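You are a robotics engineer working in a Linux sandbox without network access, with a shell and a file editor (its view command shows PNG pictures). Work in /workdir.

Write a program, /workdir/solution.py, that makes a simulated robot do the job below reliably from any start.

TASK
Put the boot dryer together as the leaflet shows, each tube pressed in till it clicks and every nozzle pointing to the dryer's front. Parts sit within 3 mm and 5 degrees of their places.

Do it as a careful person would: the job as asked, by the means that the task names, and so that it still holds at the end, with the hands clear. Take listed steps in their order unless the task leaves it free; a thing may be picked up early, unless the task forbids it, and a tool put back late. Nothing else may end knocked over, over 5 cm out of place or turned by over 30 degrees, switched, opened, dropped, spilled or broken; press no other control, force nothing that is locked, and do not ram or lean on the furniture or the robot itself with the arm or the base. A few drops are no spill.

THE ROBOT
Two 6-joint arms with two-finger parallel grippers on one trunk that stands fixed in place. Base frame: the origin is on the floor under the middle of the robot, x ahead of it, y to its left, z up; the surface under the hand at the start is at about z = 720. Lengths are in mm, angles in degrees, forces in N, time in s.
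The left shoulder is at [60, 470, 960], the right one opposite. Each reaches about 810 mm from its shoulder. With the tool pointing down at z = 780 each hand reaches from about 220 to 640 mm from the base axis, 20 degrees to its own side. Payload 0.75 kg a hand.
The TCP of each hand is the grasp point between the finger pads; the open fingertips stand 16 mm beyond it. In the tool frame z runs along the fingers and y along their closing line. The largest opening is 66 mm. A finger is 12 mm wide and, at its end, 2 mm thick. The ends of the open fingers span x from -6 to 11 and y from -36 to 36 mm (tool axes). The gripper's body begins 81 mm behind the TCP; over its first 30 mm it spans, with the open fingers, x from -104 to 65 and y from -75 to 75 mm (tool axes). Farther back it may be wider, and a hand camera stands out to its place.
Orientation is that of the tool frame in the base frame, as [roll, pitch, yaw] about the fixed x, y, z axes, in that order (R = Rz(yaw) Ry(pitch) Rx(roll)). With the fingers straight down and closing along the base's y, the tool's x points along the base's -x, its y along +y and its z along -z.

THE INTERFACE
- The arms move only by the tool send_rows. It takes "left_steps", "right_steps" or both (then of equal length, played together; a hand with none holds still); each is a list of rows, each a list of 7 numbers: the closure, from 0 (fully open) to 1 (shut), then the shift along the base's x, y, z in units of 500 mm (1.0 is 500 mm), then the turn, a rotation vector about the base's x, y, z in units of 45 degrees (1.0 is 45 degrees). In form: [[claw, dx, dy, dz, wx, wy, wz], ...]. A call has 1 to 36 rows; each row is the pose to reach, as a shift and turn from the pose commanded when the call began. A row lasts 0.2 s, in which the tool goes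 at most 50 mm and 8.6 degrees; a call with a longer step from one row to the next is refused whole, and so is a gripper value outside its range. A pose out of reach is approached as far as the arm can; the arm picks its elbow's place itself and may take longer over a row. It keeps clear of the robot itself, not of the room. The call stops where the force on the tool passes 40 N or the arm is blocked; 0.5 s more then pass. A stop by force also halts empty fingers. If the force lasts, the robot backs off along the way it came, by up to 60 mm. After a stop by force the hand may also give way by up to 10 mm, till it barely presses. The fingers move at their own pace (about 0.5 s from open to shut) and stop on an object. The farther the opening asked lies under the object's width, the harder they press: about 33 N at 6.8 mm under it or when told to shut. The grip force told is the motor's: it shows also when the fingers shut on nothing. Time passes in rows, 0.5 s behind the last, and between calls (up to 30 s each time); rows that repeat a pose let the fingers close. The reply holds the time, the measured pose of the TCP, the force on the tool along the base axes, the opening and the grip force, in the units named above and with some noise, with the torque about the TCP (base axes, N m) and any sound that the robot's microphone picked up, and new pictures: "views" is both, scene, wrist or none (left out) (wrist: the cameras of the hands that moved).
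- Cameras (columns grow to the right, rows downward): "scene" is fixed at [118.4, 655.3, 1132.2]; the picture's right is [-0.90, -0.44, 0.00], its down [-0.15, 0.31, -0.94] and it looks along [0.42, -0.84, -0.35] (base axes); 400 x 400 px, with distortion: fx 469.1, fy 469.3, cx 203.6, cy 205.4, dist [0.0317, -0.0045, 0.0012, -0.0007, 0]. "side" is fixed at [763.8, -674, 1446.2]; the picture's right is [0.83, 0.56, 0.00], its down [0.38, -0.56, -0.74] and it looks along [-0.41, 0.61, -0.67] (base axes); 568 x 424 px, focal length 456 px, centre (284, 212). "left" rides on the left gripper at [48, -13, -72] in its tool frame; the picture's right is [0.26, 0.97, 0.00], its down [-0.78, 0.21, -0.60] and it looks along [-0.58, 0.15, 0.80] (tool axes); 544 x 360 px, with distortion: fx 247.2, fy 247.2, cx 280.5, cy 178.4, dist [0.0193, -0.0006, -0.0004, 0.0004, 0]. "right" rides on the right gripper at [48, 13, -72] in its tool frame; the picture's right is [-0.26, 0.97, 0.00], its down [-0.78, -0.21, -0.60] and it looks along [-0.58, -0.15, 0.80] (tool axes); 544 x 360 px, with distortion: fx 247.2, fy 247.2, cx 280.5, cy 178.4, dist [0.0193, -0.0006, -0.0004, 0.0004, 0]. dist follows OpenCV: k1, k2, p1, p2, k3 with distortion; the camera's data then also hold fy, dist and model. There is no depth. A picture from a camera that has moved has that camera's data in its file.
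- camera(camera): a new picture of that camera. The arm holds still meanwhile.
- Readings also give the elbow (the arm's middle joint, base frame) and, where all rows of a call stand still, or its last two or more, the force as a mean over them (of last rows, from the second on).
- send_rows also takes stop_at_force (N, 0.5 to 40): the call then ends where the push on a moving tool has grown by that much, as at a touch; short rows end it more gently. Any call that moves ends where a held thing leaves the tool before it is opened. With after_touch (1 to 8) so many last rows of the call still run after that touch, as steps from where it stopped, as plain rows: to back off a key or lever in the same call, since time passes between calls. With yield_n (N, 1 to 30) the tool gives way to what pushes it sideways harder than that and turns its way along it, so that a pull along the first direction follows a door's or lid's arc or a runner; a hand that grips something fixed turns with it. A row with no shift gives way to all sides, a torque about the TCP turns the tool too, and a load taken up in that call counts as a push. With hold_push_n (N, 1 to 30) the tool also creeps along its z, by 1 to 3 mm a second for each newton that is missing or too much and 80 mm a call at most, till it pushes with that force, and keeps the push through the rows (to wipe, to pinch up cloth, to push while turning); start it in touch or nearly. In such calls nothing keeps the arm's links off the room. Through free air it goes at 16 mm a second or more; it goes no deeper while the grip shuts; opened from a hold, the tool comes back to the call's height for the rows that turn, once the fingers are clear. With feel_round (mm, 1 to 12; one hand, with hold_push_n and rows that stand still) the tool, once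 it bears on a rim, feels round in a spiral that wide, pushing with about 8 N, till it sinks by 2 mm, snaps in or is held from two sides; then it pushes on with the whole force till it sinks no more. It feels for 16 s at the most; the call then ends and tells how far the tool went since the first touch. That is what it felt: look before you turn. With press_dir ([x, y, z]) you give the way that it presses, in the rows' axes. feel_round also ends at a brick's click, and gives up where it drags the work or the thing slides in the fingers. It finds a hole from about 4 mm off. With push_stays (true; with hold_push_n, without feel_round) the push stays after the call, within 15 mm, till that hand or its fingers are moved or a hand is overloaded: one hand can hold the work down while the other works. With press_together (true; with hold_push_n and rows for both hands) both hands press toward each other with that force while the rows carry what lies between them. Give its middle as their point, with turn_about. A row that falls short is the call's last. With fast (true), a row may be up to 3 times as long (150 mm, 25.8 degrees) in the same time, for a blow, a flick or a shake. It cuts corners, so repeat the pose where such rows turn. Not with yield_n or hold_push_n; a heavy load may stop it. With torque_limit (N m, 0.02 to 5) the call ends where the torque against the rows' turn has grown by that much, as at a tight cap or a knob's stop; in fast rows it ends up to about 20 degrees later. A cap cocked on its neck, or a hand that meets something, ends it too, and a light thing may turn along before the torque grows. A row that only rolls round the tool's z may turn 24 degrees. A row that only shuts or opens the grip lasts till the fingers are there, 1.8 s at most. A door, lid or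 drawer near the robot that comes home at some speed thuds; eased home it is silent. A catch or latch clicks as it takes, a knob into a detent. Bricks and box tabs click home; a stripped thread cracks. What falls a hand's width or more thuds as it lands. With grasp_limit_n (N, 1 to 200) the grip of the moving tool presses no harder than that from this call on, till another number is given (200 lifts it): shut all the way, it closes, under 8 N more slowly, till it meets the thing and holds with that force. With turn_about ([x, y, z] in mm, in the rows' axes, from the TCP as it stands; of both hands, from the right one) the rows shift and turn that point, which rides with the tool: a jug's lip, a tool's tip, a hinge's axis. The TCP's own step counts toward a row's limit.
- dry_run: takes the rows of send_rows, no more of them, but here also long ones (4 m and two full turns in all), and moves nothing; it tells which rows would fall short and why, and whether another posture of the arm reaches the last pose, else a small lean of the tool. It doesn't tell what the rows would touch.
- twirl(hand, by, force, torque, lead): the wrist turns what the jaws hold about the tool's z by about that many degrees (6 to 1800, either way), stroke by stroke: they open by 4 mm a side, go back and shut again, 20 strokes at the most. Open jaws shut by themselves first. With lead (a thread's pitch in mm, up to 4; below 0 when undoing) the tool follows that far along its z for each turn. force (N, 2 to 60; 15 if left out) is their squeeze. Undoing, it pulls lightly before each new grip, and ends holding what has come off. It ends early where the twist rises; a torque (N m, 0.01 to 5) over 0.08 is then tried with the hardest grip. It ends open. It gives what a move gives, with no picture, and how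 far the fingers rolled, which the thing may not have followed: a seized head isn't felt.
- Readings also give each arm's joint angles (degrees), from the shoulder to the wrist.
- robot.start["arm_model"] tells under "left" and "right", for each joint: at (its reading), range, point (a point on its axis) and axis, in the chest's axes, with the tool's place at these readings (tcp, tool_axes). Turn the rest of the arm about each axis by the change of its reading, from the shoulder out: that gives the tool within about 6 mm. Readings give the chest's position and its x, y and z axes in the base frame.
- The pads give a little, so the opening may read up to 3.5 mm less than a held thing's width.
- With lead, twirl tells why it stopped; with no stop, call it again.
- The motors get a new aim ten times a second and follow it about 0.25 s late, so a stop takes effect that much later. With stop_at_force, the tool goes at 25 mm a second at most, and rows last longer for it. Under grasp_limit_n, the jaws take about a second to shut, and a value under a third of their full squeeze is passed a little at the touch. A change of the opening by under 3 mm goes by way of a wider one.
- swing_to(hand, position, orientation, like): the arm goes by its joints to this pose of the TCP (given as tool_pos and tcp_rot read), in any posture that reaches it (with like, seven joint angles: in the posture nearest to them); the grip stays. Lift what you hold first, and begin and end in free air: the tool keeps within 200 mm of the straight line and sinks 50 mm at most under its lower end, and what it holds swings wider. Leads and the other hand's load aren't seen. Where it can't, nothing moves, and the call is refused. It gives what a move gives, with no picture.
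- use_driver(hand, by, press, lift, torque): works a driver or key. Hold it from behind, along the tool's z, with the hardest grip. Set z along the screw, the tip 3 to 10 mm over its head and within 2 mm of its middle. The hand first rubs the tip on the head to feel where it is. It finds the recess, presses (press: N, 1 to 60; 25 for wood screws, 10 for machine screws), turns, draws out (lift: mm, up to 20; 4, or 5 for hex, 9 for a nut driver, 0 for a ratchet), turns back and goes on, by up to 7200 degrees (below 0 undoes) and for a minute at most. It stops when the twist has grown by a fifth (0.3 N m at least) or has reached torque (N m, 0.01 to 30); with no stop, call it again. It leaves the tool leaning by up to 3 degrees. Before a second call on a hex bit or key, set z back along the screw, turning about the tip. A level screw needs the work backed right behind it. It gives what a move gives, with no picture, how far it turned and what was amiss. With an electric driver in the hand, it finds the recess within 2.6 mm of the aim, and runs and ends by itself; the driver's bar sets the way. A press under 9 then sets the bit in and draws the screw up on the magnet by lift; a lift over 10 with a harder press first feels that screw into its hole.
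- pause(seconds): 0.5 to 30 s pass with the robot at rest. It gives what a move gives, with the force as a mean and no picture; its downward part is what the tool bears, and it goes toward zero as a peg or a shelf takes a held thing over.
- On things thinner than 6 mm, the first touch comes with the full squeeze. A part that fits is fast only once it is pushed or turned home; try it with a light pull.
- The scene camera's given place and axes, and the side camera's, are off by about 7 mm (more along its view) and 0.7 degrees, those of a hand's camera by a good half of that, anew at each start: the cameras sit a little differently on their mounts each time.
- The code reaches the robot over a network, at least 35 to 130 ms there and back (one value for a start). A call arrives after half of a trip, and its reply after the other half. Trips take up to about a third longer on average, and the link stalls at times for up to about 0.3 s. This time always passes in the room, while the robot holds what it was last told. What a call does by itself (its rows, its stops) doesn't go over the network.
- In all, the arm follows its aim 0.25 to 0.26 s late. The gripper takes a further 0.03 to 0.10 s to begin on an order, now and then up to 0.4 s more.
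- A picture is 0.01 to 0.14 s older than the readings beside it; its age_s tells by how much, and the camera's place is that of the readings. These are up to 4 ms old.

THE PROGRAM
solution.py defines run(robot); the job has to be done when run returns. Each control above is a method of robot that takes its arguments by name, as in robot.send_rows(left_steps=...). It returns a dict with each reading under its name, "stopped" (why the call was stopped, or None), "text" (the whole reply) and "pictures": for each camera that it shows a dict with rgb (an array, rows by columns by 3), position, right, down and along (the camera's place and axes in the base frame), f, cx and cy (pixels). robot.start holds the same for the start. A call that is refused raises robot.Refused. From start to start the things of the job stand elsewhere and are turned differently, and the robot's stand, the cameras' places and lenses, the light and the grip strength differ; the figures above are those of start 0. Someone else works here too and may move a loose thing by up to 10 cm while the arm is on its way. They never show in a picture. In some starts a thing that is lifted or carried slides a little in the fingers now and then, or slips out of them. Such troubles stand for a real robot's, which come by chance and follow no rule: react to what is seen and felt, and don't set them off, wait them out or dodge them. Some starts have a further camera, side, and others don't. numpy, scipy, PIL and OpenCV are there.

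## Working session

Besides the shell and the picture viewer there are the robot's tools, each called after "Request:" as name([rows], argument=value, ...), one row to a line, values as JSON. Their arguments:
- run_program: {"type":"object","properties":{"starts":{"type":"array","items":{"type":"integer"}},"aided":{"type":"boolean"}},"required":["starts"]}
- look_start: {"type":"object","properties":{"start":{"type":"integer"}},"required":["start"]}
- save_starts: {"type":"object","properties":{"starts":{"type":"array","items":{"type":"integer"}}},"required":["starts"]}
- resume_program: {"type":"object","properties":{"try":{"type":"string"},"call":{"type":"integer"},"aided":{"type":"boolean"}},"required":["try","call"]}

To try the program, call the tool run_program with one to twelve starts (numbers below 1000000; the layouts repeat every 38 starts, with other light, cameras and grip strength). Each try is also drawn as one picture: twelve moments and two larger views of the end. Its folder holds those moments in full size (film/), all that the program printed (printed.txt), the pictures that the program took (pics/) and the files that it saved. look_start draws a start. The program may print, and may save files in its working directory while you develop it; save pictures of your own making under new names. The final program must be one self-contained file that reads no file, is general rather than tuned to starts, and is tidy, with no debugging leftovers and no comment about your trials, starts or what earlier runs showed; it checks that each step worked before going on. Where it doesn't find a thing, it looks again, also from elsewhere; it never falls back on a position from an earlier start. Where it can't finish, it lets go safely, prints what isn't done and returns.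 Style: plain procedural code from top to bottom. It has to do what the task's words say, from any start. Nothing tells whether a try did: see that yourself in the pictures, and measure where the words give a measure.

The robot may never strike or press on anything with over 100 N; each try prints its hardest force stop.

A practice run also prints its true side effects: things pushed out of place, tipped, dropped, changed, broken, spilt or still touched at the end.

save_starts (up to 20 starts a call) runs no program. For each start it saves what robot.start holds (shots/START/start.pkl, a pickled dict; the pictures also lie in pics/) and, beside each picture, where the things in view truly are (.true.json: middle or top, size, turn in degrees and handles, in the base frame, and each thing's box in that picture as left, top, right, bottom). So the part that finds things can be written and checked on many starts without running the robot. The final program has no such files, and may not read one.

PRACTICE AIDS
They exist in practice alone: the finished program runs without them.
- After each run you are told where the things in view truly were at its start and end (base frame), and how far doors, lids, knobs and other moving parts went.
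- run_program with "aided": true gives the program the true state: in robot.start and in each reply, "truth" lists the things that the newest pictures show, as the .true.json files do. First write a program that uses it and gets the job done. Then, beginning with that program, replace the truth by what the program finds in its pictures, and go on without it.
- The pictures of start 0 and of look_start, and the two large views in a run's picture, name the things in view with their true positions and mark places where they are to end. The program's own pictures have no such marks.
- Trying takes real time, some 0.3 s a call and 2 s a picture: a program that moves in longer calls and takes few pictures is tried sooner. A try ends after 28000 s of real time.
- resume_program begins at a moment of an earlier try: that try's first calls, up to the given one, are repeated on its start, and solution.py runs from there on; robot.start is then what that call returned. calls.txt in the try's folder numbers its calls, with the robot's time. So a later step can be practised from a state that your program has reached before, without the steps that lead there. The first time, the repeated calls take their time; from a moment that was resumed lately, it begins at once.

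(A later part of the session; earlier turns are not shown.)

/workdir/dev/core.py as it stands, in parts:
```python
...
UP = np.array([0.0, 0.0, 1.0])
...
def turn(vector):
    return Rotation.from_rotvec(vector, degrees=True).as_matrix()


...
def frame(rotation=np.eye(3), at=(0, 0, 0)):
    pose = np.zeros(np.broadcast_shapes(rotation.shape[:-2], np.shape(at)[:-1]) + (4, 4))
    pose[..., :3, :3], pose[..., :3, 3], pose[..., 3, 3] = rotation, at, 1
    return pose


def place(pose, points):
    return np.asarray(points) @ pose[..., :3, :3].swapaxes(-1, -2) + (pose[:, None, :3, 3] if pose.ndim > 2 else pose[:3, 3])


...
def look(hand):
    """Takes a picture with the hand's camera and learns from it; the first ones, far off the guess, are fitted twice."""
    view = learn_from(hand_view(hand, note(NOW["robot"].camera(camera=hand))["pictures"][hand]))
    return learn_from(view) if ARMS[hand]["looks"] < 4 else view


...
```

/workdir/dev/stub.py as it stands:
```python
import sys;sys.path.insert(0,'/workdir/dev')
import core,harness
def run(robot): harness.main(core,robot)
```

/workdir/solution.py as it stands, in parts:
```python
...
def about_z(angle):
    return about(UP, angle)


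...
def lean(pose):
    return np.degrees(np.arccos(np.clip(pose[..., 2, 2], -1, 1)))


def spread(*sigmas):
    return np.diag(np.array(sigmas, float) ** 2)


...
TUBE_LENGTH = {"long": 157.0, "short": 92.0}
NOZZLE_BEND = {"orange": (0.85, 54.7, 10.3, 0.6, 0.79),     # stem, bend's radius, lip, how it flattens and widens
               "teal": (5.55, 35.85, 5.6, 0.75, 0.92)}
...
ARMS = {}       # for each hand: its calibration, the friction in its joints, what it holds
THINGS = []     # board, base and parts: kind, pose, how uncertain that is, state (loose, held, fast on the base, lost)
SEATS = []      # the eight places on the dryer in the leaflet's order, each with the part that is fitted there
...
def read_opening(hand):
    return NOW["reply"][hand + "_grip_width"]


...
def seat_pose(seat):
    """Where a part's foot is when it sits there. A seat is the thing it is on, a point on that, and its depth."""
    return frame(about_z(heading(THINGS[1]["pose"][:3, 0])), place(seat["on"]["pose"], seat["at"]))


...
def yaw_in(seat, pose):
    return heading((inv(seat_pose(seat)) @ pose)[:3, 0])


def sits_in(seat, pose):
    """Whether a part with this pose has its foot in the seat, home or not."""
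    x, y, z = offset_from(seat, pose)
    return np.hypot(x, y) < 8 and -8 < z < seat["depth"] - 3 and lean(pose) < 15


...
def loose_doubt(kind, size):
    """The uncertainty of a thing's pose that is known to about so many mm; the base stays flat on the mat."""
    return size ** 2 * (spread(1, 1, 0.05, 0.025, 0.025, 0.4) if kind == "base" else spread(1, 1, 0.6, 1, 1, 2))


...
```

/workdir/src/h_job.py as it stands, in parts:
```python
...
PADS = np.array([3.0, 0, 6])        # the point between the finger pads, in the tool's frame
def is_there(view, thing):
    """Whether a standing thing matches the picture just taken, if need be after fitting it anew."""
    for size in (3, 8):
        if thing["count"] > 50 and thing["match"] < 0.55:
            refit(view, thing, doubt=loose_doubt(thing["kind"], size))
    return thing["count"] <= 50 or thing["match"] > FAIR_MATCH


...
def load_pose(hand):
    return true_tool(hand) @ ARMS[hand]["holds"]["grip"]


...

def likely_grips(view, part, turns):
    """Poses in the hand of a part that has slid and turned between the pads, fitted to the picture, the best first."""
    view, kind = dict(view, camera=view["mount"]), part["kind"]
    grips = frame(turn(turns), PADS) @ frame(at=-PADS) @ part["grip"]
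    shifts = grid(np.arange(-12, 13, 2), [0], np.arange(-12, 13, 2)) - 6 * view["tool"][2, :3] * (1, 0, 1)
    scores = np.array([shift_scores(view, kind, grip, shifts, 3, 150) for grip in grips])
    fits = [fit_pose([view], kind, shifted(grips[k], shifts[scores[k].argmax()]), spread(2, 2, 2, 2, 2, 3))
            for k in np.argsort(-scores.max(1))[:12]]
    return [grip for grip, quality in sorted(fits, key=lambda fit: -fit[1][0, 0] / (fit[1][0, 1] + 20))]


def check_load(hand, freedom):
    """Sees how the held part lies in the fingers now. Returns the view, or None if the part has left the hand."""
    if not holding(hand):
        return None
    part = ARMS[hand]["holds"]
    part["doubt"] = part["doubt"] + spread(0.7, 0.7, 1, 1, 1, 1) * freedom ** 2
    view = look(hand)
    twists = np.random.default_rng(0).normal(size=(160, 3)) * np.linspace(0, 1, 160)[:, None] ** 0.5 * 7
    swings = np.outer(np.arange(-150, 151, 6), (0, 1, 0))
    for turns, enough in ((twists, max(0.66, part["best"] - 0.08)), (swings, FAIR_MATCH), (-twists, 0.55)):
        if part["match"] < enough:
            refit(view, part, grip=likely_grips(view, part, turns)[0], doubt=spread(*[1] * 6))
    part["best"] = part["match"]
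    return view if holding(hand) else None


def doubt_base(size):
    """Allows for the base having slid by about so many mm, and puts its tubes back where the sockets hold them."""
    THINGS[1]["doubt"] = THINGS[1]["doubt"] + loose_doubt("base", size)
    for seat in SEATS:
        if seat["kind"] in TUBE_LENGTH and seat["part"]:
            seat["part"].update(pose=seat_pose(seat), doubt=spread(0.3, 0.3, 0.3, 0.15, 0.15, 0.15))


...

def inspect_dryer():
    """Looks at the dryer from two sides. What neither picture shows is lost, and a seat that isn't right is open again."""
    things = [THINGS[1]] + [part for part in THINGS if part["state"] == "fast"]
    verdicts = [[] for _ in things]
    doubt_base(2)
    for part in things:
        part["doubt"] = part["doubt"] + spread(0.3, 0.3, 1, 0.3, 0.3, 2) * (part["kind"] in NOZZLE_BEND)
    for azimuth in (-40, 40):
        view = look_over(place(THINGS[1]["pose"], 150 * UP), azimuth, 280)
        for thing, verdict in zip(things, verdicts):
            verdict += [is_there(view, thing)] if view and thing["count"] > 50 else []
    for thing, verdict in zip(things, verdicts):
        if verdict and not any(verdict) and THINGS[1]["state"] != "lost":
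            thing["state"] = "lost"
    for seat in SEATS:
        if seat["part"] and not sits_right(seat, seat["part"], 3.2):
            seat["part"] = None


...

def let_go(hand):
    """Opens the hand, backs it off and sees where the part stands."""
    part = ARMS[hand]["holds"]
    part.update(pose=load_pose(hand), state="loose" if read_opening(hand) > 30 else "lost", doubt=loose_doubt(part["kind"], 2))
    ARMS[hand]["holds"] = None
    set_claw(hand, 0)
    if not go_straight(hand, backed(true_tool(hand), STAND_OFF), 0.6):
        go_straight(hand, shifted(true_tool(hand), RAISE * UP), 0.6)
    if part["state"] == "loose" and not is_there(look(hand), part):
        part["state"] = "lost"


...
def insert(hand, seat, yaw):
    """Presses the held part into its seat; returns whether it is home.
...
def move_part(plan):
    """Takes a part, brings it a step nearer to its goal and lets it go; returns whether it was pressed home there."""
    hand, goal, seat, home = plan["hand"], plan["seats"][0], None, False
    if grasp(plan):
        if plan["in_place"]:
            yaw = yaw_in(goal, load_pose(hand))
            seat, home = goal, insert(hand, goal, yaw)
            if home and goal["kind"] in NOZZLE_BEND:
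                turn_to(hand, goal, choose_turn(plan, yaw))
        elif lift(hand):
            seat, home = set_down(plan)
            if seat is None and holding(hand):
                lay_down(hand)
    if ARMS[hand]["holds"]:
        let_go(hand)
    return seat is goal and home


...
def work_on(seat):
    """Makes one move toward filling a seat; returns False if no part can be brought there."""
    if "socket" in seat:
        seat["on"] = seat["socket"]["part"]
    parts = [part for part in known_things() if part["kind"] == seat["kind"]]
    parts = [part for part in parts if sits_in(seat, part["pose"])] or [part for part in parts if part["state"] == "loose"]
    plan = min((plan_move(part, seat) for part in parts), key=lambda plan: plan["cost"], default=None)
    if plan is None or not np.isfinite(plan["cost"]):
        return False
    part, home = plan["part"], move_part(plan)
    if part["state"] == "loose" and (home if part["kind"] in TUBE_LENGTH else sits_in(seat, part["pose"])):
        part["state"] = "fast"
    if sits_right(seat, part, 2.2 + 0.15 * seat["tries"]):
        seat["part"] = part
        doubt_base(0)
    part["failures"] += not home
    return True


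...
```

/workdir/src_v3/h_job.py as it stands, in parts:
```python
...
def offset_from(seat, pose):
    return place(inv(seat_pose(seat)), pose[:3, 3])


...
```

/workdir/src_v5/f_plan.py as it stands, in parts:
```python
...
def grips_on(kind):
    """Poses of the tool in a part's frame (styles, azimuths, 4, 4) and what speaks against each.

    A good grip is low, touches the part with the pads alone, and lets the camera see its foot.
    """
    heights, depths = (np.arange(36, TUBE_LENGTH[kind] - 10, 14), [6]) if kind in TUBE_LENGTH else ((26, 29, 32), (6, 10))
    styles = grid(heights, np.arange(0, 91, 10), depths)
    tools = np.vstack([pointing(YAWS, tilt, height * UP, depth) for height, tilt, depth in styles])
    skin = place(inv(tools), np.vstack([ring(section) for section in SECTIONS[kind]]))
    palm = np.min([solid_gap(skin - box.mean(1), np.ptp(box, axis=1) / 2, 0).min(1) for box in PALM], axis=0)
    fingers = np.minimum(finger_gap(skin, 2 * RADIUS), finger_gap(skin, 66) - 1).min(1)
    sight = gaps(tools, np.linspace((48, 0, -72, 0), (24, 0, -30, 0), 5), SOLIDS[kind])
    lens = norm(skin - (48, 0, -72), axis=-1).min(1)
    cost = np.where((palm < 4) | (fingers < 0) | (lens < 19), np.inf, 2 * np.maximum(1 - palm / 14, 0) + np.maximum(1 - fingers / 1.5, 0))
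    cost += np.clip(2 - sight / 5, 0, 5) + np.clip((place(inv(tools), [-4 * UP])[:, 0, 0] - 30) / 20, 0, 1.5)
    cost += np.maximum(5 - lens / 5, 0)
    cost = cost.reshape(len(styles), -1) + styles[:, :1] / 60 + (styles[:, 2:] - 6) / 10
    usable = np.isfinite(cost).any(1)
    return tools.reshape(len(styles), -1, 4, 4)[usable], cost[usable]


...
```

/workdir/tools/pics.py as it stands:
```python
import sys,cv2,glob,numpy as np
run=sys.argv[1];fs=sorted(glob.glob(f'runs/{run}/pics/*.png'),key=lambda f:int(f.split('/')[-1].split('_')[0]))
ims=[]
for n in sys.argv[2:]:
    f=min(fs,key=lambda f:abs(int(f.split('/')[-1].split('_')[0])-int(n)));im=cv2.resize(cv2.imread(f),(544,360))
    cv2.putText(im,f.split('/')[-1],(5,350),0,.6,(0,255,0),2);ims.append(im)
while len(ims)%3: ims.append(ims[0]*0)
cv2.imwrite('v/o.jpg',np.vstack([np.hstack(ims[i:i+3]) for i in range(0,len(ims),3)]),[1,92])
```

```bash
cd /workdir; python - <<'EOF'
p='src/h_job.py';s=open(p).read()
s=s.replace('''def likely_grips(view, part, turns):
    """Poses in the hand of a part that has slid and turned between the pads, fitted to the picture, the best first."""
    view, kind = dict(view, camera=view["mount"]), part["kind"]
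    grips = frame(turn(turns), PADS) @ frame(at=-PADS) @ part["grip"]
''','''def likeliest_grip(view, kind, grip, turns):
    """The pose in the hand that suits the picture best, for a part that has slid and made one of these turns."""
    view = dict(view, camera=view["mount"])
    grips = frame(turn(turns), PADS) @ frame(at=-PADS) @ grip
''')
s=s.replace('''    return [grip for grip, quality in sorted(fits, key=lambda fit: -fit[1][0, 0] / (fit[1][0, 1] + 20))]
''','''    return max(fits, key=lambda fit: fit[1][0, 0] / (fit[1][0, 1] + 20))[0]
''')
s=s.replace('''    view = look(hand)
    twists = np''','''    grip, view = part["grip"], look(hand)
    twists = np''')
s=s.replace('grip=likely_grips(view, part, turns)[0]','grip=likeliest_grip(view, part["kind"], grip, turns)')
open(p,'w').write(s)
p='src/f_plan.py';s=open(p).read()
s=s.replace('''    cost += np.clip(2 - sight / 5, 0, 5) + np.clip((place(inv(tools), [-4 * UP])[:, 0, 0] - 30) / 20, 0, 1.5)
    cost += np.maximum(5 - lens / 5, 0)
''','''    cost += np.clip(2 - sight / 5, 0, 5) + np.maximum(5 - lens / 5, 0)
    cost += np.interp(place(inv(tools), [-4 * UP])[:, 0, 0], (30, 60, 140), (0, 1.5, 12))
''')
open(p,'w').write(s)
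EOF
sh dev/build.sh; sed -i 's/if p\[.cost.\]>float(LIM) or leg:/if p["cost"]>float(LIM) or leg or place(inv(p["tool"]),-4*UP)[0]>52:/' tools/plan_test.py; (timeout 570 python tools/plan_test.py 36 22 24 2 3 16 0 7 4 > /tmp/p1.txt 2>&1 &  timeout 570 python tools/plan_test.py 5 17 11 14 1 23 6 29 18 > /tmp/p2.txt 2>&1; wait); cat /tmp/p1.txt /tmp/p2.txt | grep -v -E 'orange|teal|time'
```

```text
(370, -130) 36
(370, -80) 22
(370, -30) 24
(420, -80) 2
(420, -30) 3
(470, -130) 16
    short   5.4 l h  64 t 70 rel  40 | [-60. 320.] az  40 q  92,  82, 143 c 31 -> [-40.  -45.   57.9] yaw 280 az -40 q  52,  25, 104 c 34
(470, -80) 0
(470, -30) 7
(470, 20) 4
(370, 20) 5
(370, 70) 17
(420, 20) 11
(420, 70) 14
(470, 70) 1
(520, -80) 23
    long    6.5 r h  78 t 50 rel  70 | [-60. 215.] az  70 q  48,  25, -41 c 22 -> [ 42.  -75.   57.9] yaw 0 az  70 q  86,  40, -96 c 40
(520, -30) 6
    long    7.3 l h  36 t 60 rel -80 | [ 55. 320.] az -80 q  83,  62,-130 c 31 -> [-135.  120.    0.] yaw 110 az  30 q  78,  76, 133 c 30
    long    1.3 r h  36 t 60 rel -80 | [-135.  120.] az  30 q  77,  34, 123 c 30 -> [ 42.  -75.   57.9] yaw 140 az  60 q  91,  29,-127 c 24
(520, 20) 29
(520, 70) 18
```

```bash
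cd /workdir; python tools/pics.py 019_start84 122 124 126 129 131 134 138 141 149 154 158 186
```

```text
(no output)
```

View /workdir/v/o.jpg

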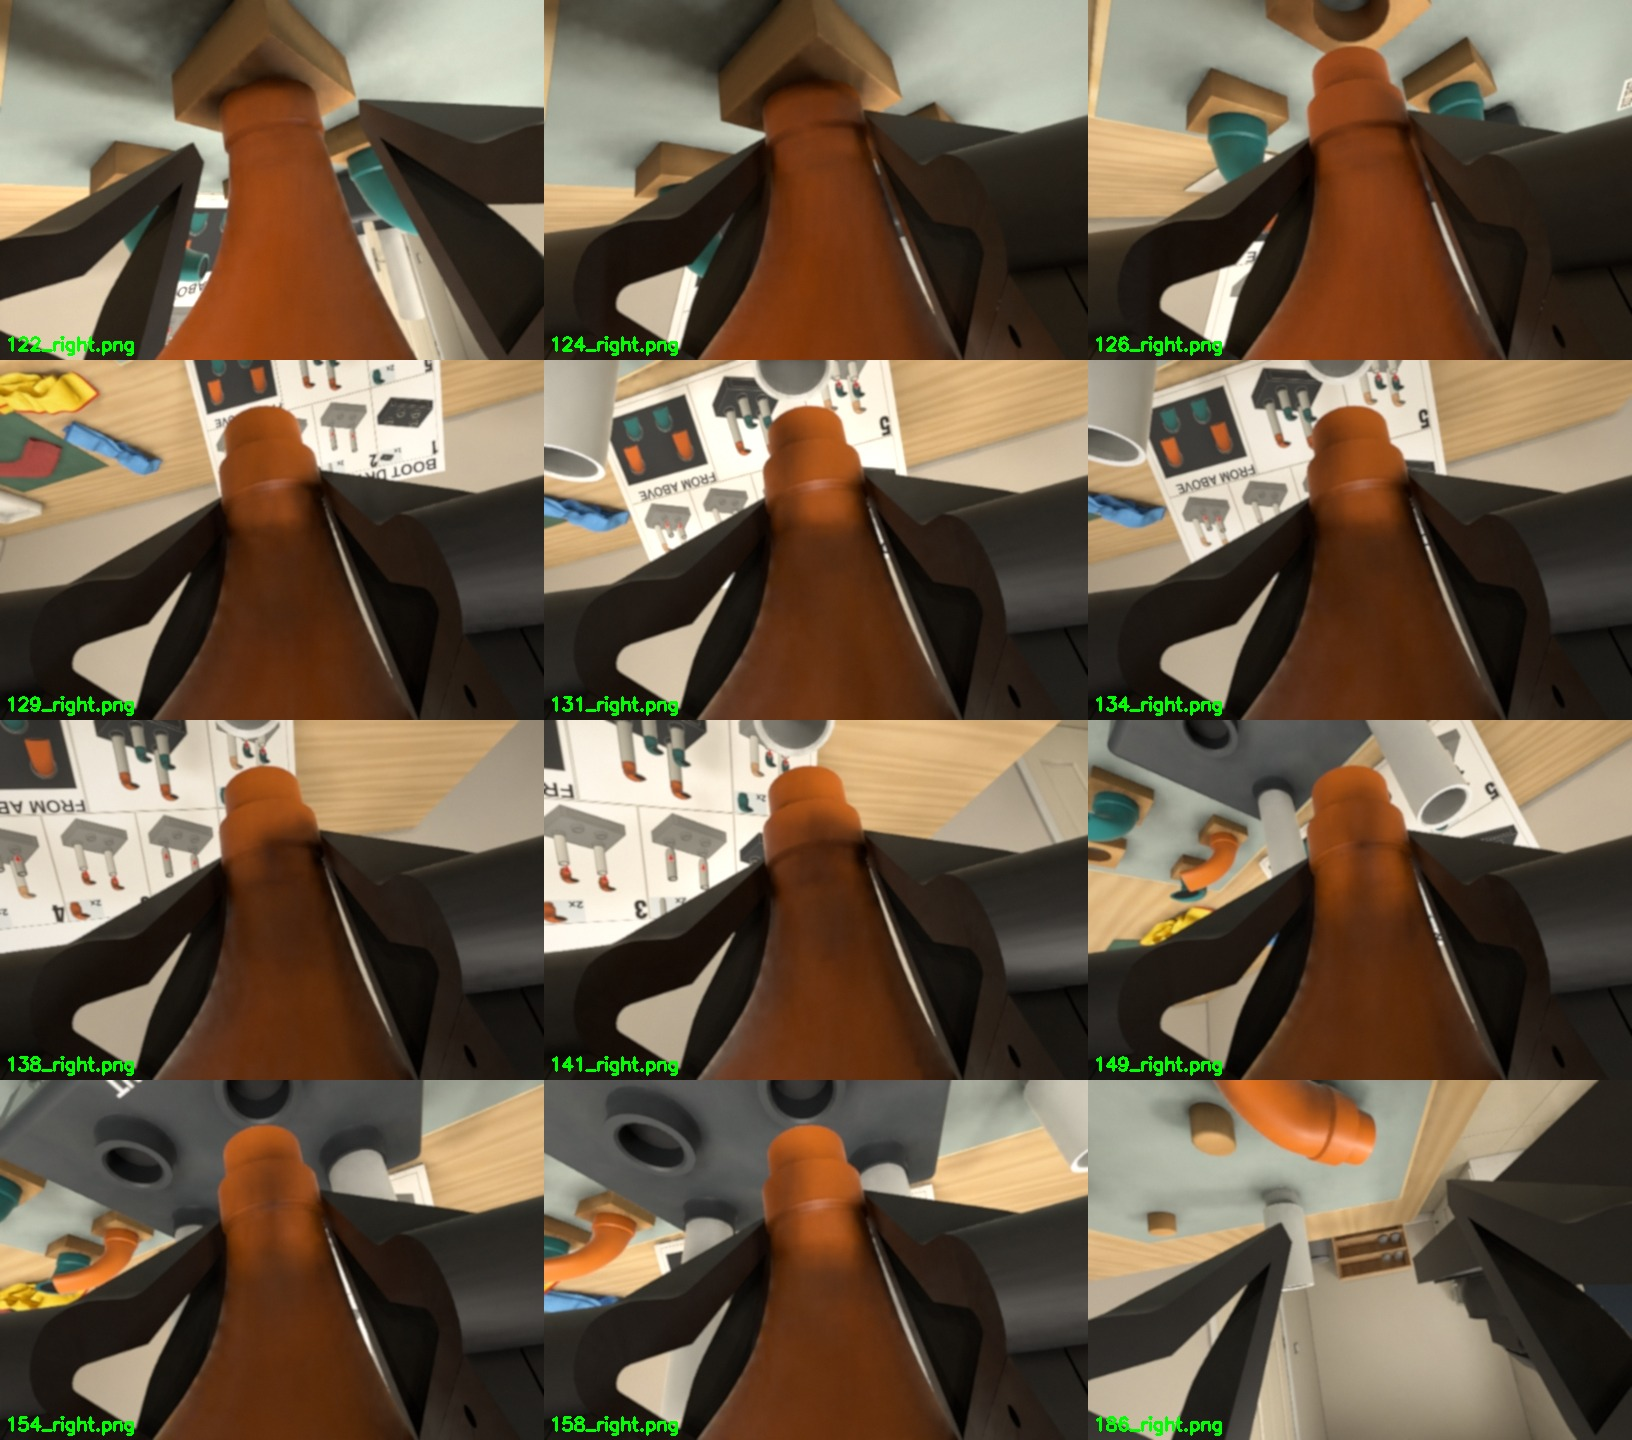

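```bash
cd /workdir; python - <<'EOF'
p='src/h_job.py';s=open(p).read()
i=s.index('def doubt_base(');j=s.index('def inspect_dryer(')
s=s[:i]+'''def steady(seat, part):
    """Takes a part to stand as its seat holds it: home, upright and in the middle."""
    part.update(pose=seat_pose(seat) @ frame(about_z(yaw_in(seat, part["pose"]))), state="fast",
                doubt=spread(0.3, 0.3, 0.6, 0.15, 0.15, 2))


def doubt_base(size):
    """Allows for the base having slid by about so many mm, with the parts that are fitted on it."""
    THINGS[1]["doubt"] = THINGS[1]["doubt"] + loose_doubt("base", size)
    for seat in SEATS:
        if seat["part"]:
            steady(seat, seat["part"])


def sits_right(seat, part, within):
    """Whether a part is home in its seat and, if it is a nozzle, points to the front within so many degrees."""
    pose = part["pose"]
    home = sits_in(seat, pose) and offset_from(seat, pose)[2] < 2 and lean(pose) < 3.5
    return part["state"] == "fast" and (part["kind"] in TUBE_LENGTH or home and abs(yaw_in(seat, pose)) < within)


'''+s[j:]
s=s.replace('''    for part in things:
        part["doubt"] = part["doubt"] + spread(0.3, 0.3, 1, 0.3, 0.3, 2) * (part["kind"] in NOZZLE_BEND)
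''','')
s=s.replace('sits_right(seat, seat["part"], 3.2)','sits_right(seat, seat["part"], 3.5)')
s=s.replace('''def let_go(hand):
    """Opens the hand, backs it off and sees where the part stands."""
    part = ARMS[hand]["holds"]
    part.update(pose=load_pose(hand), state="loose" if read_opening(hand) > 30 else "lost", doubt=loose_doubt(part["kind"], 2))
''','''def let_go(hand, seat=None):
    """Opens the hand, backs it off and sees where the part stands; the seat is given if the part is home in its goal."""
    part = ARMS[hand]["holds"]
    part.update(pose=load_pose(hand), state="loose" if read_opening(hand) > 30 else "lost", doubt=loose_doubt(part["kind"], 2))
    if seat and part["state"] == "loose":
        steady(seat, part)
''')
s=s.replace('''    if part["state"] == "loose" and not is_there(look(hand), part):''','''    if part["state"] != "lost" and not is_there(look(hand), part):''')
s=s.replace('''    if ARMS[hand]["holds"]:
        let_go(hand)
    return seat is goal and home''','''    if ARMS[hand]["holds"]:
        let_go(hand, goal if seat is goal and home else None)
    return seat is goal and home''')
s=s.replace('''    if part["state"] == "loose" and (home if part["kind"] in TUBE_LENGTH else sits_in(seat, part["pose"])):
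        part["state"] = "fast"
''','''    if part["state"] == "loose" and part["kind"] in NOZZLE_BEND and sits_in(seat, part["pose"]):
        part["state"] = "fast"
''')
open(p,'w').write(s)
EOF
sh dev/build.sh; cp dev/stub.py solution.py; sed -n '/^def work_on/,/^def open_seats/p' src/h_job.py; python -c "
import sys;sys.path.insert(0,'dev');import core"
```

```text
def work_on(seat):
    """Makes one move toward filling a seat; returns False if no part can be brought there."""
    if "socket" in seat:
        seat["on"] = seat["socket"]["part"]
    parts = [part for part in known_things() if part["kind"] == seat["kind"]]
    parts = [part for part in parts if sits_in(seat, part["pose"])] or [part for part in parts if part["state"] == "loose"]
    plan = min((plan_move(part, seat) for part in parts), key=lambda plan: plan["cost"], default=None)
    if plan is None or not np.isfinite(plan["cost"]):
        return False
    part, home = plan["part"], move_part(plan)
    if part["state"] == "loose" and part["kind"] in NOZZLE_BEND and sits_in(seat, part["pose"]):
        part["state"] = "fast"
    if sits_right(seat, part, 2.2 + 0.15 * seat["tries"]):
        seat["part"] = part
        doubt_base(0)
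    part["failures"] += not home
    return True


def open_seats():
```

Request:
run_program(starts=[84,86,88,104,69,72,108,109,113,99,92,77], aided=true)

```text
start 84: the program ran to its end; ended at 652 s after 352 calls; force stops 0; side effects: none; picture: runs/020_start84/film.png
truly, at the start (base frame, mm): orange nozzle middle [461.0, -305.0, 781.0], turned -55.0 degrees; orange nozzle middle [352.0, -415.0, 781.0], turned -30.0 degrees; teal nozzle middle [470.0, -394.0, 774.0], turned -140.0 degrees; teal nozzle middle [353.0, -292.0, 774.0], turned -115.0 degrees; long dryer tube middle [475.0, 240.0, 809.0], turned -90.0 degrees; long dryer tube middle [360.0, 135.0, 809.0], turned -90.0 degrees; short dryer tube middle [475.0, 135.0, 777.0], turned -90.0 degrees; short dryer tube middle [360.0, 240.0, 777.0], turned -90.0 degrees; boot dryer base middle [420.0, -80.0, 769.0], turned -90.0 degrees; leaflet middle [680.0, -150.0, 853.0], turned -94.0 degrees; boot dryer work board middle [390.0, -80.0, 735.0], turned -90.0 degrees
truly, at the end (base frame, mm): orange nozzle middle [445.0, -155.0, 978.0], turned -91.0 degrees; orange nozzle middle [445.0, -5.0, 978.0], turned -90.0 degrees; teal nozzle middle [373.0, -35.0, 905.0], turned -90.0 degrees; teal nozzle middle [372.0, -125.0, 905.0], turned -90.0 degrees; long dryer tube middle [462.0, -5.0, 869.0], turned 2.0 degrees; long dryer tube middle [462.0, -155.0, 869.0], turned -39.0 degrees; short dryer tube middle [380.0, -35.0, 836.0], turned -96.0 degrees; short dryer tube middle [380.0, -125.0, 836.0], turned -158.0 degrees

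start 86: the program ran to its end; ended at 756 s after 401 calls; force stops 0; side effects: none; picture: runs/020_start86/film.png
truly, at the start (base frame, mm): orange nozzle middle [511.0, -205.0, 781.0], turned -55.0 degrees; orange nozzle middle [402.0, -315.0, 781.0], turned -30.0 degrees; teal nozzle middle [520.0, -294.0, 774.0], turned -140.0 degrees; teal nozzle middle [403.0, -192.0, 774.0], turned -115.0 degrees; long dryer tube middle [525.0, 340.0, 809.0], turned -90.0 degrees; long dryer tube middle [410.0, 235.0, 809.0], turned -90.0 degrees; short dryer tube middle [525.0, 235.0, 777.0], turned -90.0 degrees; short dryer tube middle [410.0, 340.0, 777.0], turned -90.0 degrees; boot dryer base middle [470.0, 20.0, 769.0], turned -90.0 degrees; boot dryer work board middle [440.0, 20.0, 735.0], turned -90.0 degrees
truly, at the end (base frame, mm): orange nozzle middle [496.0, -55.0, 978.0], turned -90.0 degrees; orange nozzle middle [496.0, 95.0, 978.0], turned -89.0 degrees; teal nozzle middle [423.0, -25.0, 905.0], turned -90.0 degrees; teal nozzle middle [423.0, 65.0, 905.0], turned -90.0 degrees; long dryer tube middle [512.0, -55.0, 869.0], turned -82.0 degrees; long dryer tube middle [512.0, 95.0, 869.0], turned -87.0 degrees; short dryer tube middle [430.0, 65.0, 836.0], turned -36.0 degrees; short dryer tube middle [430.0, -25.0, 836.0], turned 4.0 degrees

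start 88: the program ran to its end; ended at 685 s after 399 calls; force stops 0; side effects: none; picture: runs/020_start88/film.png
truly, at the start (base frame, mm): orange nozzle middle [461.0, -255.0, 781.0], turned -55.0 degrees; orange nozzle middle [352.0, -365.0, 781.0], turned -30.0 degrees; teal nozzle middle [470.0, -344.0, 774.0], turned -140.0 degrees; teal nozzle middle [353.0, -242.0, 774.0], turned -115.0 degrees; long dryer tube middle [475.0, 290.0, 809.0], turned -90.0 degrees; long dryer tube middle [360.0, 185.0, 809.0], turned -90.0 degrees; short dryer tube middle [475.0, 185.0, 777.0], turned -90.0 degrees; short dryer tube middle [360.0, 290.0, 777.0], turned -90.0 degrees; boot dryer base middle [420.0, -30.0, 769.0], turned -90.0 degrees; boot dryer work board middle [390.0, -30.0, 735.0], turned -90.0 degrees; leaflet middle [698.0, 50.0, 853.0], turned -100.0 degrees
truly, at the end (base frame, mm): orange nozzle middle [446.0, -105.0, 978.0], turned -90.0 degrees; orange nozzle middle [446.0, 45.0, 978.0], turned -90.0 degrees; teal nozzle middle [373.0, -75.0, 905.0], turned -90.0 degrees; teal nozzle middle [373.0, 15.0, 905.0], turned -90.0 degrees; long dryer tube middle [463.0, -105.0, 869.0], turned -58.0 degrees; long dryer tube middle [463.0, 45.0, 869.0], turned -87.0 degrees; short dryer tube middle [381.0, 15.0, 836.0], turned -47.0 degrees; short dryer tube middle [381.0, -75.0, 836.0], turned -167.0 degrees

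start 104: the program ran to its end; ended at 732 s after 426 calls; force stops 0; side effects: none; picture: runs/020_start104/film.png
truly, at the start (base frame, mm): orange nozzle middle [561.0, -255.0, 781.0], turned -55.0 degrees; orange nozzle middle [452.0, -365.0, 781.0], turned -30.0 degrees; teal nozzle middle [570.0, -344.0, 774.0], turned -140.0 degrees; teal nozzle middle [453.0, -242.0, 774.0], turned -115.0 degrees; long dryer tube middle [575.0, 290.0, 809.0], turned -90.0 degrees; long dryer tube middle [460.0, 185.0, 809.0], turned -90.0 degrees; short dryer tube middle [575.0, 185.0, 777.0], turned -90.0 degrees; short dryer tube middle [460.0, 290.0, 777.0], turned -90.0 degrees; boot dryer base middle [520.0, -30.0, 769.0], turned -90.0 degrees; boot dryer work board middle [490.0, -30.0, 735.0], turned -90.0 degrees
truly, at the end (base frame, mm): orange nozzle middle [545.0, -104.0, 978.0], turned -89.0 degrees; orange nozzle middle [545.0, 45.0, 978.0], turned -89.0 degrees; teal nozzle middle [472.0, -74.0, 905.0], turned -90.0 degrees; teal nozzle middle [472.0, 16.0, 905.0], turned -89.0 degrees; long dryer tube middle [562.0, -104.0, 869.0], turned -79.0 degrees; long dryer tube middle [562.0, 46.0, 869.0], turned -180.0 degrees; short dryer tube middle [480.0, 16.0, 836.0], turned -13.0 degrees; short dryer tube middle [480.0, -74.0, 836.0], turned -151.0 degrees

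start 69: the program ran to its end; ended at 907 s after 503 calls; force stops 0; side effects: none; picture: runs/020_start69/film.png
truly, at the start (base frame, mm): orange nozzle middle [561.0, -155.0, 781.0], turned -55.0 degrees; orange nozzle middle [452.0, -265.0, 781.0], turned -30.0 degrees; teal nozzle middle [570.0, -244.0, 774.0], turned -140.0 degrees; teal nozzle middle [453.0, -142.0, 774.0], turned -115.0 degrees; long dryer tube middle [575.0, 390.0, 809.0], turned -90.0 degrees; long dryer tube middle [460.0, 285.0, 809.0], turned -90.0 degrees; short dryer tube middle [575.0, 285.0, 777.0], turned -90.0 degrees; short dryer tube middle [460.0, 390.0, 777.0], turned -90.0 degrees; boot dryer base middle [520.0, 70.0, 769.0], turned -90.0 degrees; boot dryer work board middle [490.0, 70.0, 735.0], turned -90.0 degrees
truly, at the end (base frame, mm): orange nozzle middle [546.0, -4.0, 978.0], turned -91.0 degrees; orange nozzle middle [546.0, 145.0, 978.0], turned -90.0 degrees; teal nozzle middle [473.0, 26.0, 905.0], turned -90.0 degrees; teal nozzle middle [473.0, 116.0, 905.0], turned -90.0 degrees; long dryer tube middle [562.0, -4.0, 869.0], turned -92.0 degrees; long dryer tube middle [563.0, 146.0, 869.0], turned -90.0 degrees; short dryer tube middle [481.0, 116.0, 836.0], turned -20.0 degrees; short dryer tube middle [480.0, 26.0, 836.0], turned 7.0 degrees

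start 72: the program ran to its end; ended at 699 s after 374 calls; force stops 0; side effects: none; picture: runs/020_start72/film.png
truly, at the start (base frame, mm): orange nozzle middle [511.0, -255.0, 781.0], turned -55.0 degrees; orange nozzle middle [402.0, -365.0, 781.0], turned -30.0 degrees; teal nozzle middle [520.0, -344.0, 774.0], turned -140.0 degrees; teal nozzle middle [403.0, -242.0, 774.0], turned -115.0 degrees; long dryer tube middle [525.0, 290.0, 809.0], turned -90.0 degrees; long dryer tube middle [410.0, 185.0, 809.0], turned -90.0 degrees; short dryer tube middle [525.0, 185.0, 777.0], turned -90.0 degrees; short dryer tube middle [429.0, 271.0, 777.0], turned 62.0 degrees; boot dryer base middle [470.0, -30.0, 769.0], turned -90.0 degrees; boot dryer work board middle [440.0, -30.0, 735.0], turned -90.0 degrees
truly, at the end (base frame, mm): orange nozzle middle [496.0, -105.0, 978.0], turned -90.0 degrees; orange nozzle middle [496.0, 45.0, 978.0], turned -89.0 degrees; teal nozzle middle [423.0, -75.0, 905.0], turned -89.0 degrees; teal nozzle middle [422.0, 15.0, 905.0], turned -90.0 degrees; long dryer tube middle [512.0, -105.0, 869.0], turned -61.0 degrees; long dryer tube middle [512.0, 45.0, 869.0], turned 179.0 degrees; short dryer tube middle [430.0, 15.0, 836.0], turned -43.0 degrees; short dryer tube middle [430.0, -75.0, 836.0], turned 134.0 degrees

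start 108: the program ran to its end; ended at 819 s after 438 calls; force stops 0; side effects: none; picture: runs/020_start108/film.png
truly, at the start (base frame, mm): orange nozzle middle [461.0, -155.0, 781.0], turned -55.0 degrees; orange nozzle middle [352.0, -265.0, 781.0], turned -30.0 degrees; teal nozzle middle [470.0, -244.0, 774.0], turned -140.0 degrees; teal nozzle middle [353.0, -142.0, 774.0], turned -115.0 degrees; long dryer tube middle [475.0, 390.0, 809.0], turned -90.0 degrees; long dryer tube middle [360.0, 285.0, 809.0], turned -90.0 degrees; short dryer tube middle [475.0, 285.0, 777.0], turned -90.0 degrees; short dryer tube middle [360.0, 390.0, 777.0], turned -90.0 degrees; boot dryer base middle [420.0, 70.0, 769.0], turned -90.0 degrees; boot dryer work board middle [390.0, 70.0, 735.0], turned -90.0 degrees; leaflet middle [676.0, 146.0, 853.0], turned -91.0 degrees
truly, at the end (base frame, mm): orange nozzle middle [445.0, -5.0, 978.0], turned -90.0 degrees; orange nozzle middle [445.0, 145.0, 978.0], turned -89.0 degrees; teal nozzle middle [372.0, 115.0, 905.0], turned -91.0 degrees; teal nozzle middle [373.0, 25.0, 905.0], turned -90.0 degrees; long dryer tube middle [462.0, -5.0, 869.0], turned -80.0 degrees; long dryer tube middle [462.0, 145.0, 869.0], turned 101.0 degrees; short dryer tube middle [380.0, 25.0, 836.0], turned 4.0 degrees; short dryer tube middle [380.0, 115.0, 836.0], turned -179.0 degrees

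start 109: the program ran to its end; ended at 878 s after 474 calls; force stops 0; side effects: none; picture: runs/020_start109/film.png
truly, at the start (base frame, mm): orange nozzle middle [461.0, -155.0, 781.0], turned -55.0 degrees; orange nozzle middle [352.0, -265.0, 781.0], turned -30.0 degrees; teal nozzle middle [470.0, -244.0, 774.0], turned -140.0 degrees; teal nozzle middle [353.0, -142.0, 774.0], turned -115.0 degrees; long dryer tube middle [475.0, 390.0, 809.0], turned -90.0 degrees; long dryer tube middle [360.0, 285.0, 809.0], turned -90.0 degrees; short dryer tube middle [475.0, 285.0, 777.0], turned -90.0 degrees; short dryer tube middle [360.0, 390.0, 777.0], turned -90.0 degrees; boot dryer base middle [420.0, 70.0, 769.0], turned -90.0 degrees; boot dryer work board middle [390.0, 70.0, 735.0], turned -90.0 degrees; leaflet middle [703.0, 22.0, 853.0], turned -84.0 degrees
truly, at the end (base frame, mm): orange nozzle middle [446.0, -4.0, 978.0], turned -91.0 degrees; orange nozzle middle [446.0, 145.0, 978.0], turned -91.0 degrees; teal nozzle middle [373.0, 25.0, 905.0], turned -89.0 degrees; teal nozzle middle [373.0, 115.0, 905.0], turned -90.0 degrees; long dryer tube middle [463.0, -5.0, 869.0], turned -69.0 degrees; long dryer tube middle [463.0, 145.0, 869.0], turned 94.0 degrees; short dryer tube middle [381.0, 25.0, 836.0], turned 4.0 degrees; short dryer tube middle [381.0, 115.0, 836.0], turned 15.0 degrees

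start 113: the program ran to its end; ended at 750 s after 430 calls; force stops 0; side effects: none; picture: runs/020_start113/film.png
truly, at the start (base frame, mm): orange nozzle middle [511.0, -305.0, 781.0], turned -55.0 degrees; orange nozzle middle [402.0, -415.0, 781.0], turned -30.0 degrees; teal nozzle middle [520.0, -394.0, 774.0], turned -140.0 degrees; teal nozzle middle [403.0, -292.0, 774.0], turned -115.0 degrees; long dryer tube middle [525.0, 240.0, 809.0], turned -90.0 degrees; long dryer tube middle [410.0, 135.0, 809.0], turned -90.0 degrees; short dryer tube middle [525.0, 135.0, 777.0], turned -90.0 degrees; short dryer tube middle [410.0, 240.0, 777.0], turned -90.0 degrees; boot dryer base middle [470.0, -80.0, 769.0], turned -90.0 degrees; boot dryer work board middle [440.0, -80.0, 735.0], turned -90.0 degrees; leaflet middle [742.0, -175.0, 853.0], turned -98.0 degrees
truly, at the end (base frame, mm): orange nozzle middle [497.0, -155.0, 978.0], turned -89.0 degrees; orange nozzle middle [496.0, -5.0, 978.0], turned -91.0 degrees; teal nozzle middle [424.0, -125.0, 905.0], turned -90.0 degrees; teal nozzle middle [423.0, -35.0, 905.0], turned -89.0 degrees; long dryer tube middle [513.0, -5.0, 869.0], turned -19.0 degrees; long dryer tube middle [513.0, -155.0, 869.0], turned -42.0 degrees; short dryer tube middle [431.0, -35.0, 836.0], turned -99.0 degrees; short dryer tube middle [431.0, -125.0, 836.0], turned -5.0 degrees

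start 99: the program ran to its end; ended at 754 s after 407 calls; force stops 0; side effects: none; picture: runs/020_start99/film.png
truly, at the start (base frame, mm): orange nozzle middle [547.0, -319.0, 781.0], turned 94.0 degrees; orange nozzle middle [452.0, -414.0, 781.0], turned -30.0 degrees; teal nozzle middle [570.0, -394.0, 774.0], turned -140.0 degrees; teal nozzle middle [453.0, -292.0, 774.0], turned -115.0 degrees; long dryer tube middle [575.0, 240.0, 809.0], turned -90.0 degrees; long dryer tube middle [460.0, 135.0, 809.0], turned -90.0 degrees; short dryer tube middle [575.0, 135.0, 777.0], turned -90.0 degrees; short dryer tube middle [460.0, 240.0, 777.0], turned -90.0 degrees; boot dryer base middle [520.0, -80.0, 769.0], turned -90.0 degrees; boot dryer work board middle [490.0, -80.0, 735.0], turned -90.0 degrees
truly, at the end (base frame, mm): orange nozzle middle [546.0, -155.0, 978.0], turned -90.0 degrees; orange nozzle middle [546.0, -5.0, 978.0], turned -89.0 degrees; teal nozzle middle [473.0, -125.0, 905.0], turned -89.0 degrees; teal nozzle middle [473.0, -35.0, 905.0], turned -90.0 degrees; long dryer tube middle [562.0, -5.0, 869.0], turned -83.0 degrees; long dryer tube middle [563.0, -155.0, 869.0], turned -68.0 degrees; short dryer tube middle [480.0, -35.0, 836.0], turned -38.0 degrees; short dryer tube middle [481.0, -125.0, 836.0], turned -34.0 degrees

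start 92: the program ran to its end; ended at 726 s after 392 calls; force stops 0; side effects: none; picture: runs/020_start92/film.png
truly, at the start (base frame, mm): orange nozzle middle [511.0, -354.0, 781.0], turned -55.0 degrees; orange nozzle middle [402.0, -464.0, 781.0], turned -30.0 degrees; teal nozzle middle [520.0, -444.0, 774.0], turned -140.0 degrees; teal nozzle middle [403.0, -342.0, 774.0], turned -115.0 degrees; long dryer tube middle [525.0, 190.0, 809.0], turned -90.0 degrees; long dryer tube middle [410.0, 85.0, 809.0], turned -90.0 degrees; short dryer tube middle [525.0, 85.0, 777.0], turned -90.0 degrees; short dryer tube middle [410.0, 190.0, 777.0], turned -90.0 degrees; boot dryer base middle [470.0, -130.0, 769.0], turned -90.0 degrees; boot dryer work board middle [440.0, -130.0, 735.0], turned -90.0 degrees
truly, at the end (base frame, mm): orange nozzle middle [496.0, -205.0, 978.0], turned -91.0 degrees; orange nozzle middle [496.0, -54.0, 978.0], turned -91.0 degrees; teal nozzle middle [423.0, -85.0, 905.0], turned -90.0 degrees; teal nozzle middle [422.0, -175.0, 905.0], turned -90.0 degrees; long dryer tube middle [512.0, -55.0, 869.0], turned -32.0 degrees; long dryer tube middle [512.0, -205.0, 869.0], turned 0.0 degrees; short dryer tube middle [430.0, -175.0, 836.0], turned -145.0 degrees; short dryer tube middle [430.0, -85.0, 836.0], turned -155.0 degrees

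start 77: the program ran to its end; ended at 860 s after 461 calls; force stops 0; side effects: none; picture: runs/020_start77/film.png
truly, at the start (base frame, mm): orange nozzle middle [511.0, -155.0, 781.0], turned -55.0 degrees; orange nozzle middle [402.0, -265.0, 781.0], turned -30.0 degrees; teal nozzle middle [520.0, -244.0, 774.0], turned -140.0 degrees; teal nozzle middle [403.0, -142.0, 774.0], turned -115.0 degrees; long dryer tube middle [525.0, 390.0, 809.0], turned -90.0 degrees; long dryer tube middle [323.0, 201.0, 749.0], turned -47.0 degrees; short dryer tube middle [525.0, 285.0, 777.0], turned -90.0 degrees; short dryer tube middle [410.0, 390.0, 777.0], turned -90.0 degrees; boot dryer base middle [470.0, 70.0, 769.0], turned -90.0 degrees; boot dryer work board middle [440.0, 70.0, 735.0], turned -90.0 degrees; leaflet middle [732.0, 12.0, 853.0], turned -90.0 degrees
truly, at the end (base frame, mm): orange nozzle middle [496.0, -5.0, 978.0], turned -90.0 degrees; orange nozzle middle [496.0, 145.0, 978.0], turned -88.0 degrees; teal nozzle middle [423.0, 25.0, 905.0], turned -90.0 degrees; teal nozzle middle [423.0, 115.0, 905.0], turned -91.0 degrees; long dryer tube middle [513.0, -5.0, 869.0], turned -91.0 degrees; long dryer tube middle [513.0, 145.0, 869.0], turned -54.0 degrees; short dryer tube middle [431.0, 115.0, 836.0], turned -46.0 degrees; short dryer tube middle [431.0, 25.0, 836.0], turned 0.0 degrees
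```

```bash
cd /workdir; ls; ls runs | tail -20; wc -l src/*.py dev/core.py; for d in runs/020_*; do echo == $d; grep -E 'FAILED|hover.*False|insert.*False|sits_right.*False' $d/dbg.txt | cut -c1-220; done
```

```text
dev
pics
runs
shots
solution.py
src
src_v0
src_v1
src_v2
src_v3
src_v4
src_v5
start0
tools
v
019_start86
019_start88
019_start89
019_start90
019_start91
019_start95
019_start96
019_start97
020_start104
020_start108
020_start109
020_start113
020_start69
020_start72
020_start77
020_start84
020_start86
020_start88
020_start92
020_start99
   215 src/a_geometry.py
   109 src/b_arms.py
   341 src/c_vision.py
    81 src/d_room.py
   139 src/e_motion.py
   168 src/f_plan.py
   260 src/g_find.py
   397 src/h_job.py
  1710 dev/core.py
  3420 total
== runs/020_start104
 < sits_right seat[42.5 -74.0 197.5] orange@[-59.1 -319.0 0.6] 2.35 = False  [-101.6 -244.9 -196.9] yaw 90.1 lean 0.3
== runs/020_start108
 < sits_right seat[41.7 -75.0 197.6] orange@[41.9 -74.6 196.5] 2.35 = False  [0.1 0.4 -1.1] yaw 35.9 lean 0.1
 < sits_right seat[-39.9 44.6 133.0] teal@[-39.5 44.9 132.2] 2.35 = False  [0.4 0.4 -0.8] yaw 40.2 lean 0.1
== runs/020_start109
 < sits_right seat[41.8 75.5 198.6] orange@[42.0 75.4 198.5] 2.35 = False  [0.2 -0.1 -0.1] yaw -18.8 lean 0.0
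 < sits_right seat[42.0 -74.9 198.3] orange@[42.1 -74.8 197.9] 2.35 = False  [0.1 0.2 -0.3] yaw 40.1 lean 0.0
 < sits_right seat[-39.6 45.4 133.3] teal@[-39.5 45.5 133.0] 2.35 = False  [0.2 0.1 -0.3] yaw 40.6 lean 0.1
== runs/020_start113
 < sits_right seat[42.6 75.1 198.1] orange@[43.6 75.0 197.1] 2.35 = False  [1.1 -0.1 -1.0] yaw 5.5 lean 0.5
 < sits_right seat[42.7 -75.1 198.1] orange@[43.0 -75.1 197.7] 2.35 = False  [0.3 0.0 -0.4] yaw 5.3 lean 0.0
== runs/020_start69
 < sits_right seat[41.8 74.7 197.6] orange@[-38.9 -45.2 57.3] 2.35 = False  [-81.2 -119.5 -140.2] yaw -20.0 lean 2.4
 < sits_right seat[42.2 -74.5 197.9] orange@[-60.0 -319.5 1.2] 2.35 = False  [-101.7 -245.2 -196.7] yaw 109.4 lean 0.1
 < sits_right seat[-39.3 46.0 132.9] teal@[-39.1 45.9 132.8] 2.35 = False  [0.2 -0.0 -0.1] yaw 31.0 lean 0.0
== runs/020_start72
== runs/020_start77
 < sits_right seat[41.9 -74.7 198.3] orange@[-59.5 -319.3 1.4] 2.35 = False  [-101.2 -244.7 -197.0] yaw 100.3 lean 0.1
 < sits_right seat[-39.6 45.0 133.2] teal@[-39.6 45.2 133.2] 2.35 = False  [-0.0 0.1 0.0] yaw 29.9 lean 0.0
== runs/020_start84
== runs/020_start86
 < sits_right seat[42.3 -74.4 198.2] orange@[42.5 -74.2 197.5] 2.35 = False  [0.3 0.2 -0.7] yaw 39.4 lean 0.1
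== runs/020_start88
 < sits_right seat[41.9 -75.7 198.6] orange@[44.8 -76.0 196.4] 2.35 = False  [2.9 -0.3 -2.1] yaw 5.7 lean 0.8
 < hover right seat[-39.6 -45.1 133.3] 0 = False [-0.4 -0.6 46.7] 
== runs/020_start92
 < sits_right seat[41.6 74.7 198.5] orange@[42.6 74.4 197.2] 2.35 = False  [1.0 -0.3 -1.3] yaw -7.0 lean 0.4
== runs/020_start99
 < sits_right seat[41.6 -75.3 198.2] orange@[-59.6 -320.1 1.2] 2.35 = False  [-99.8 -245.4 -197.0] yaw 90.4 lean 0.2
```

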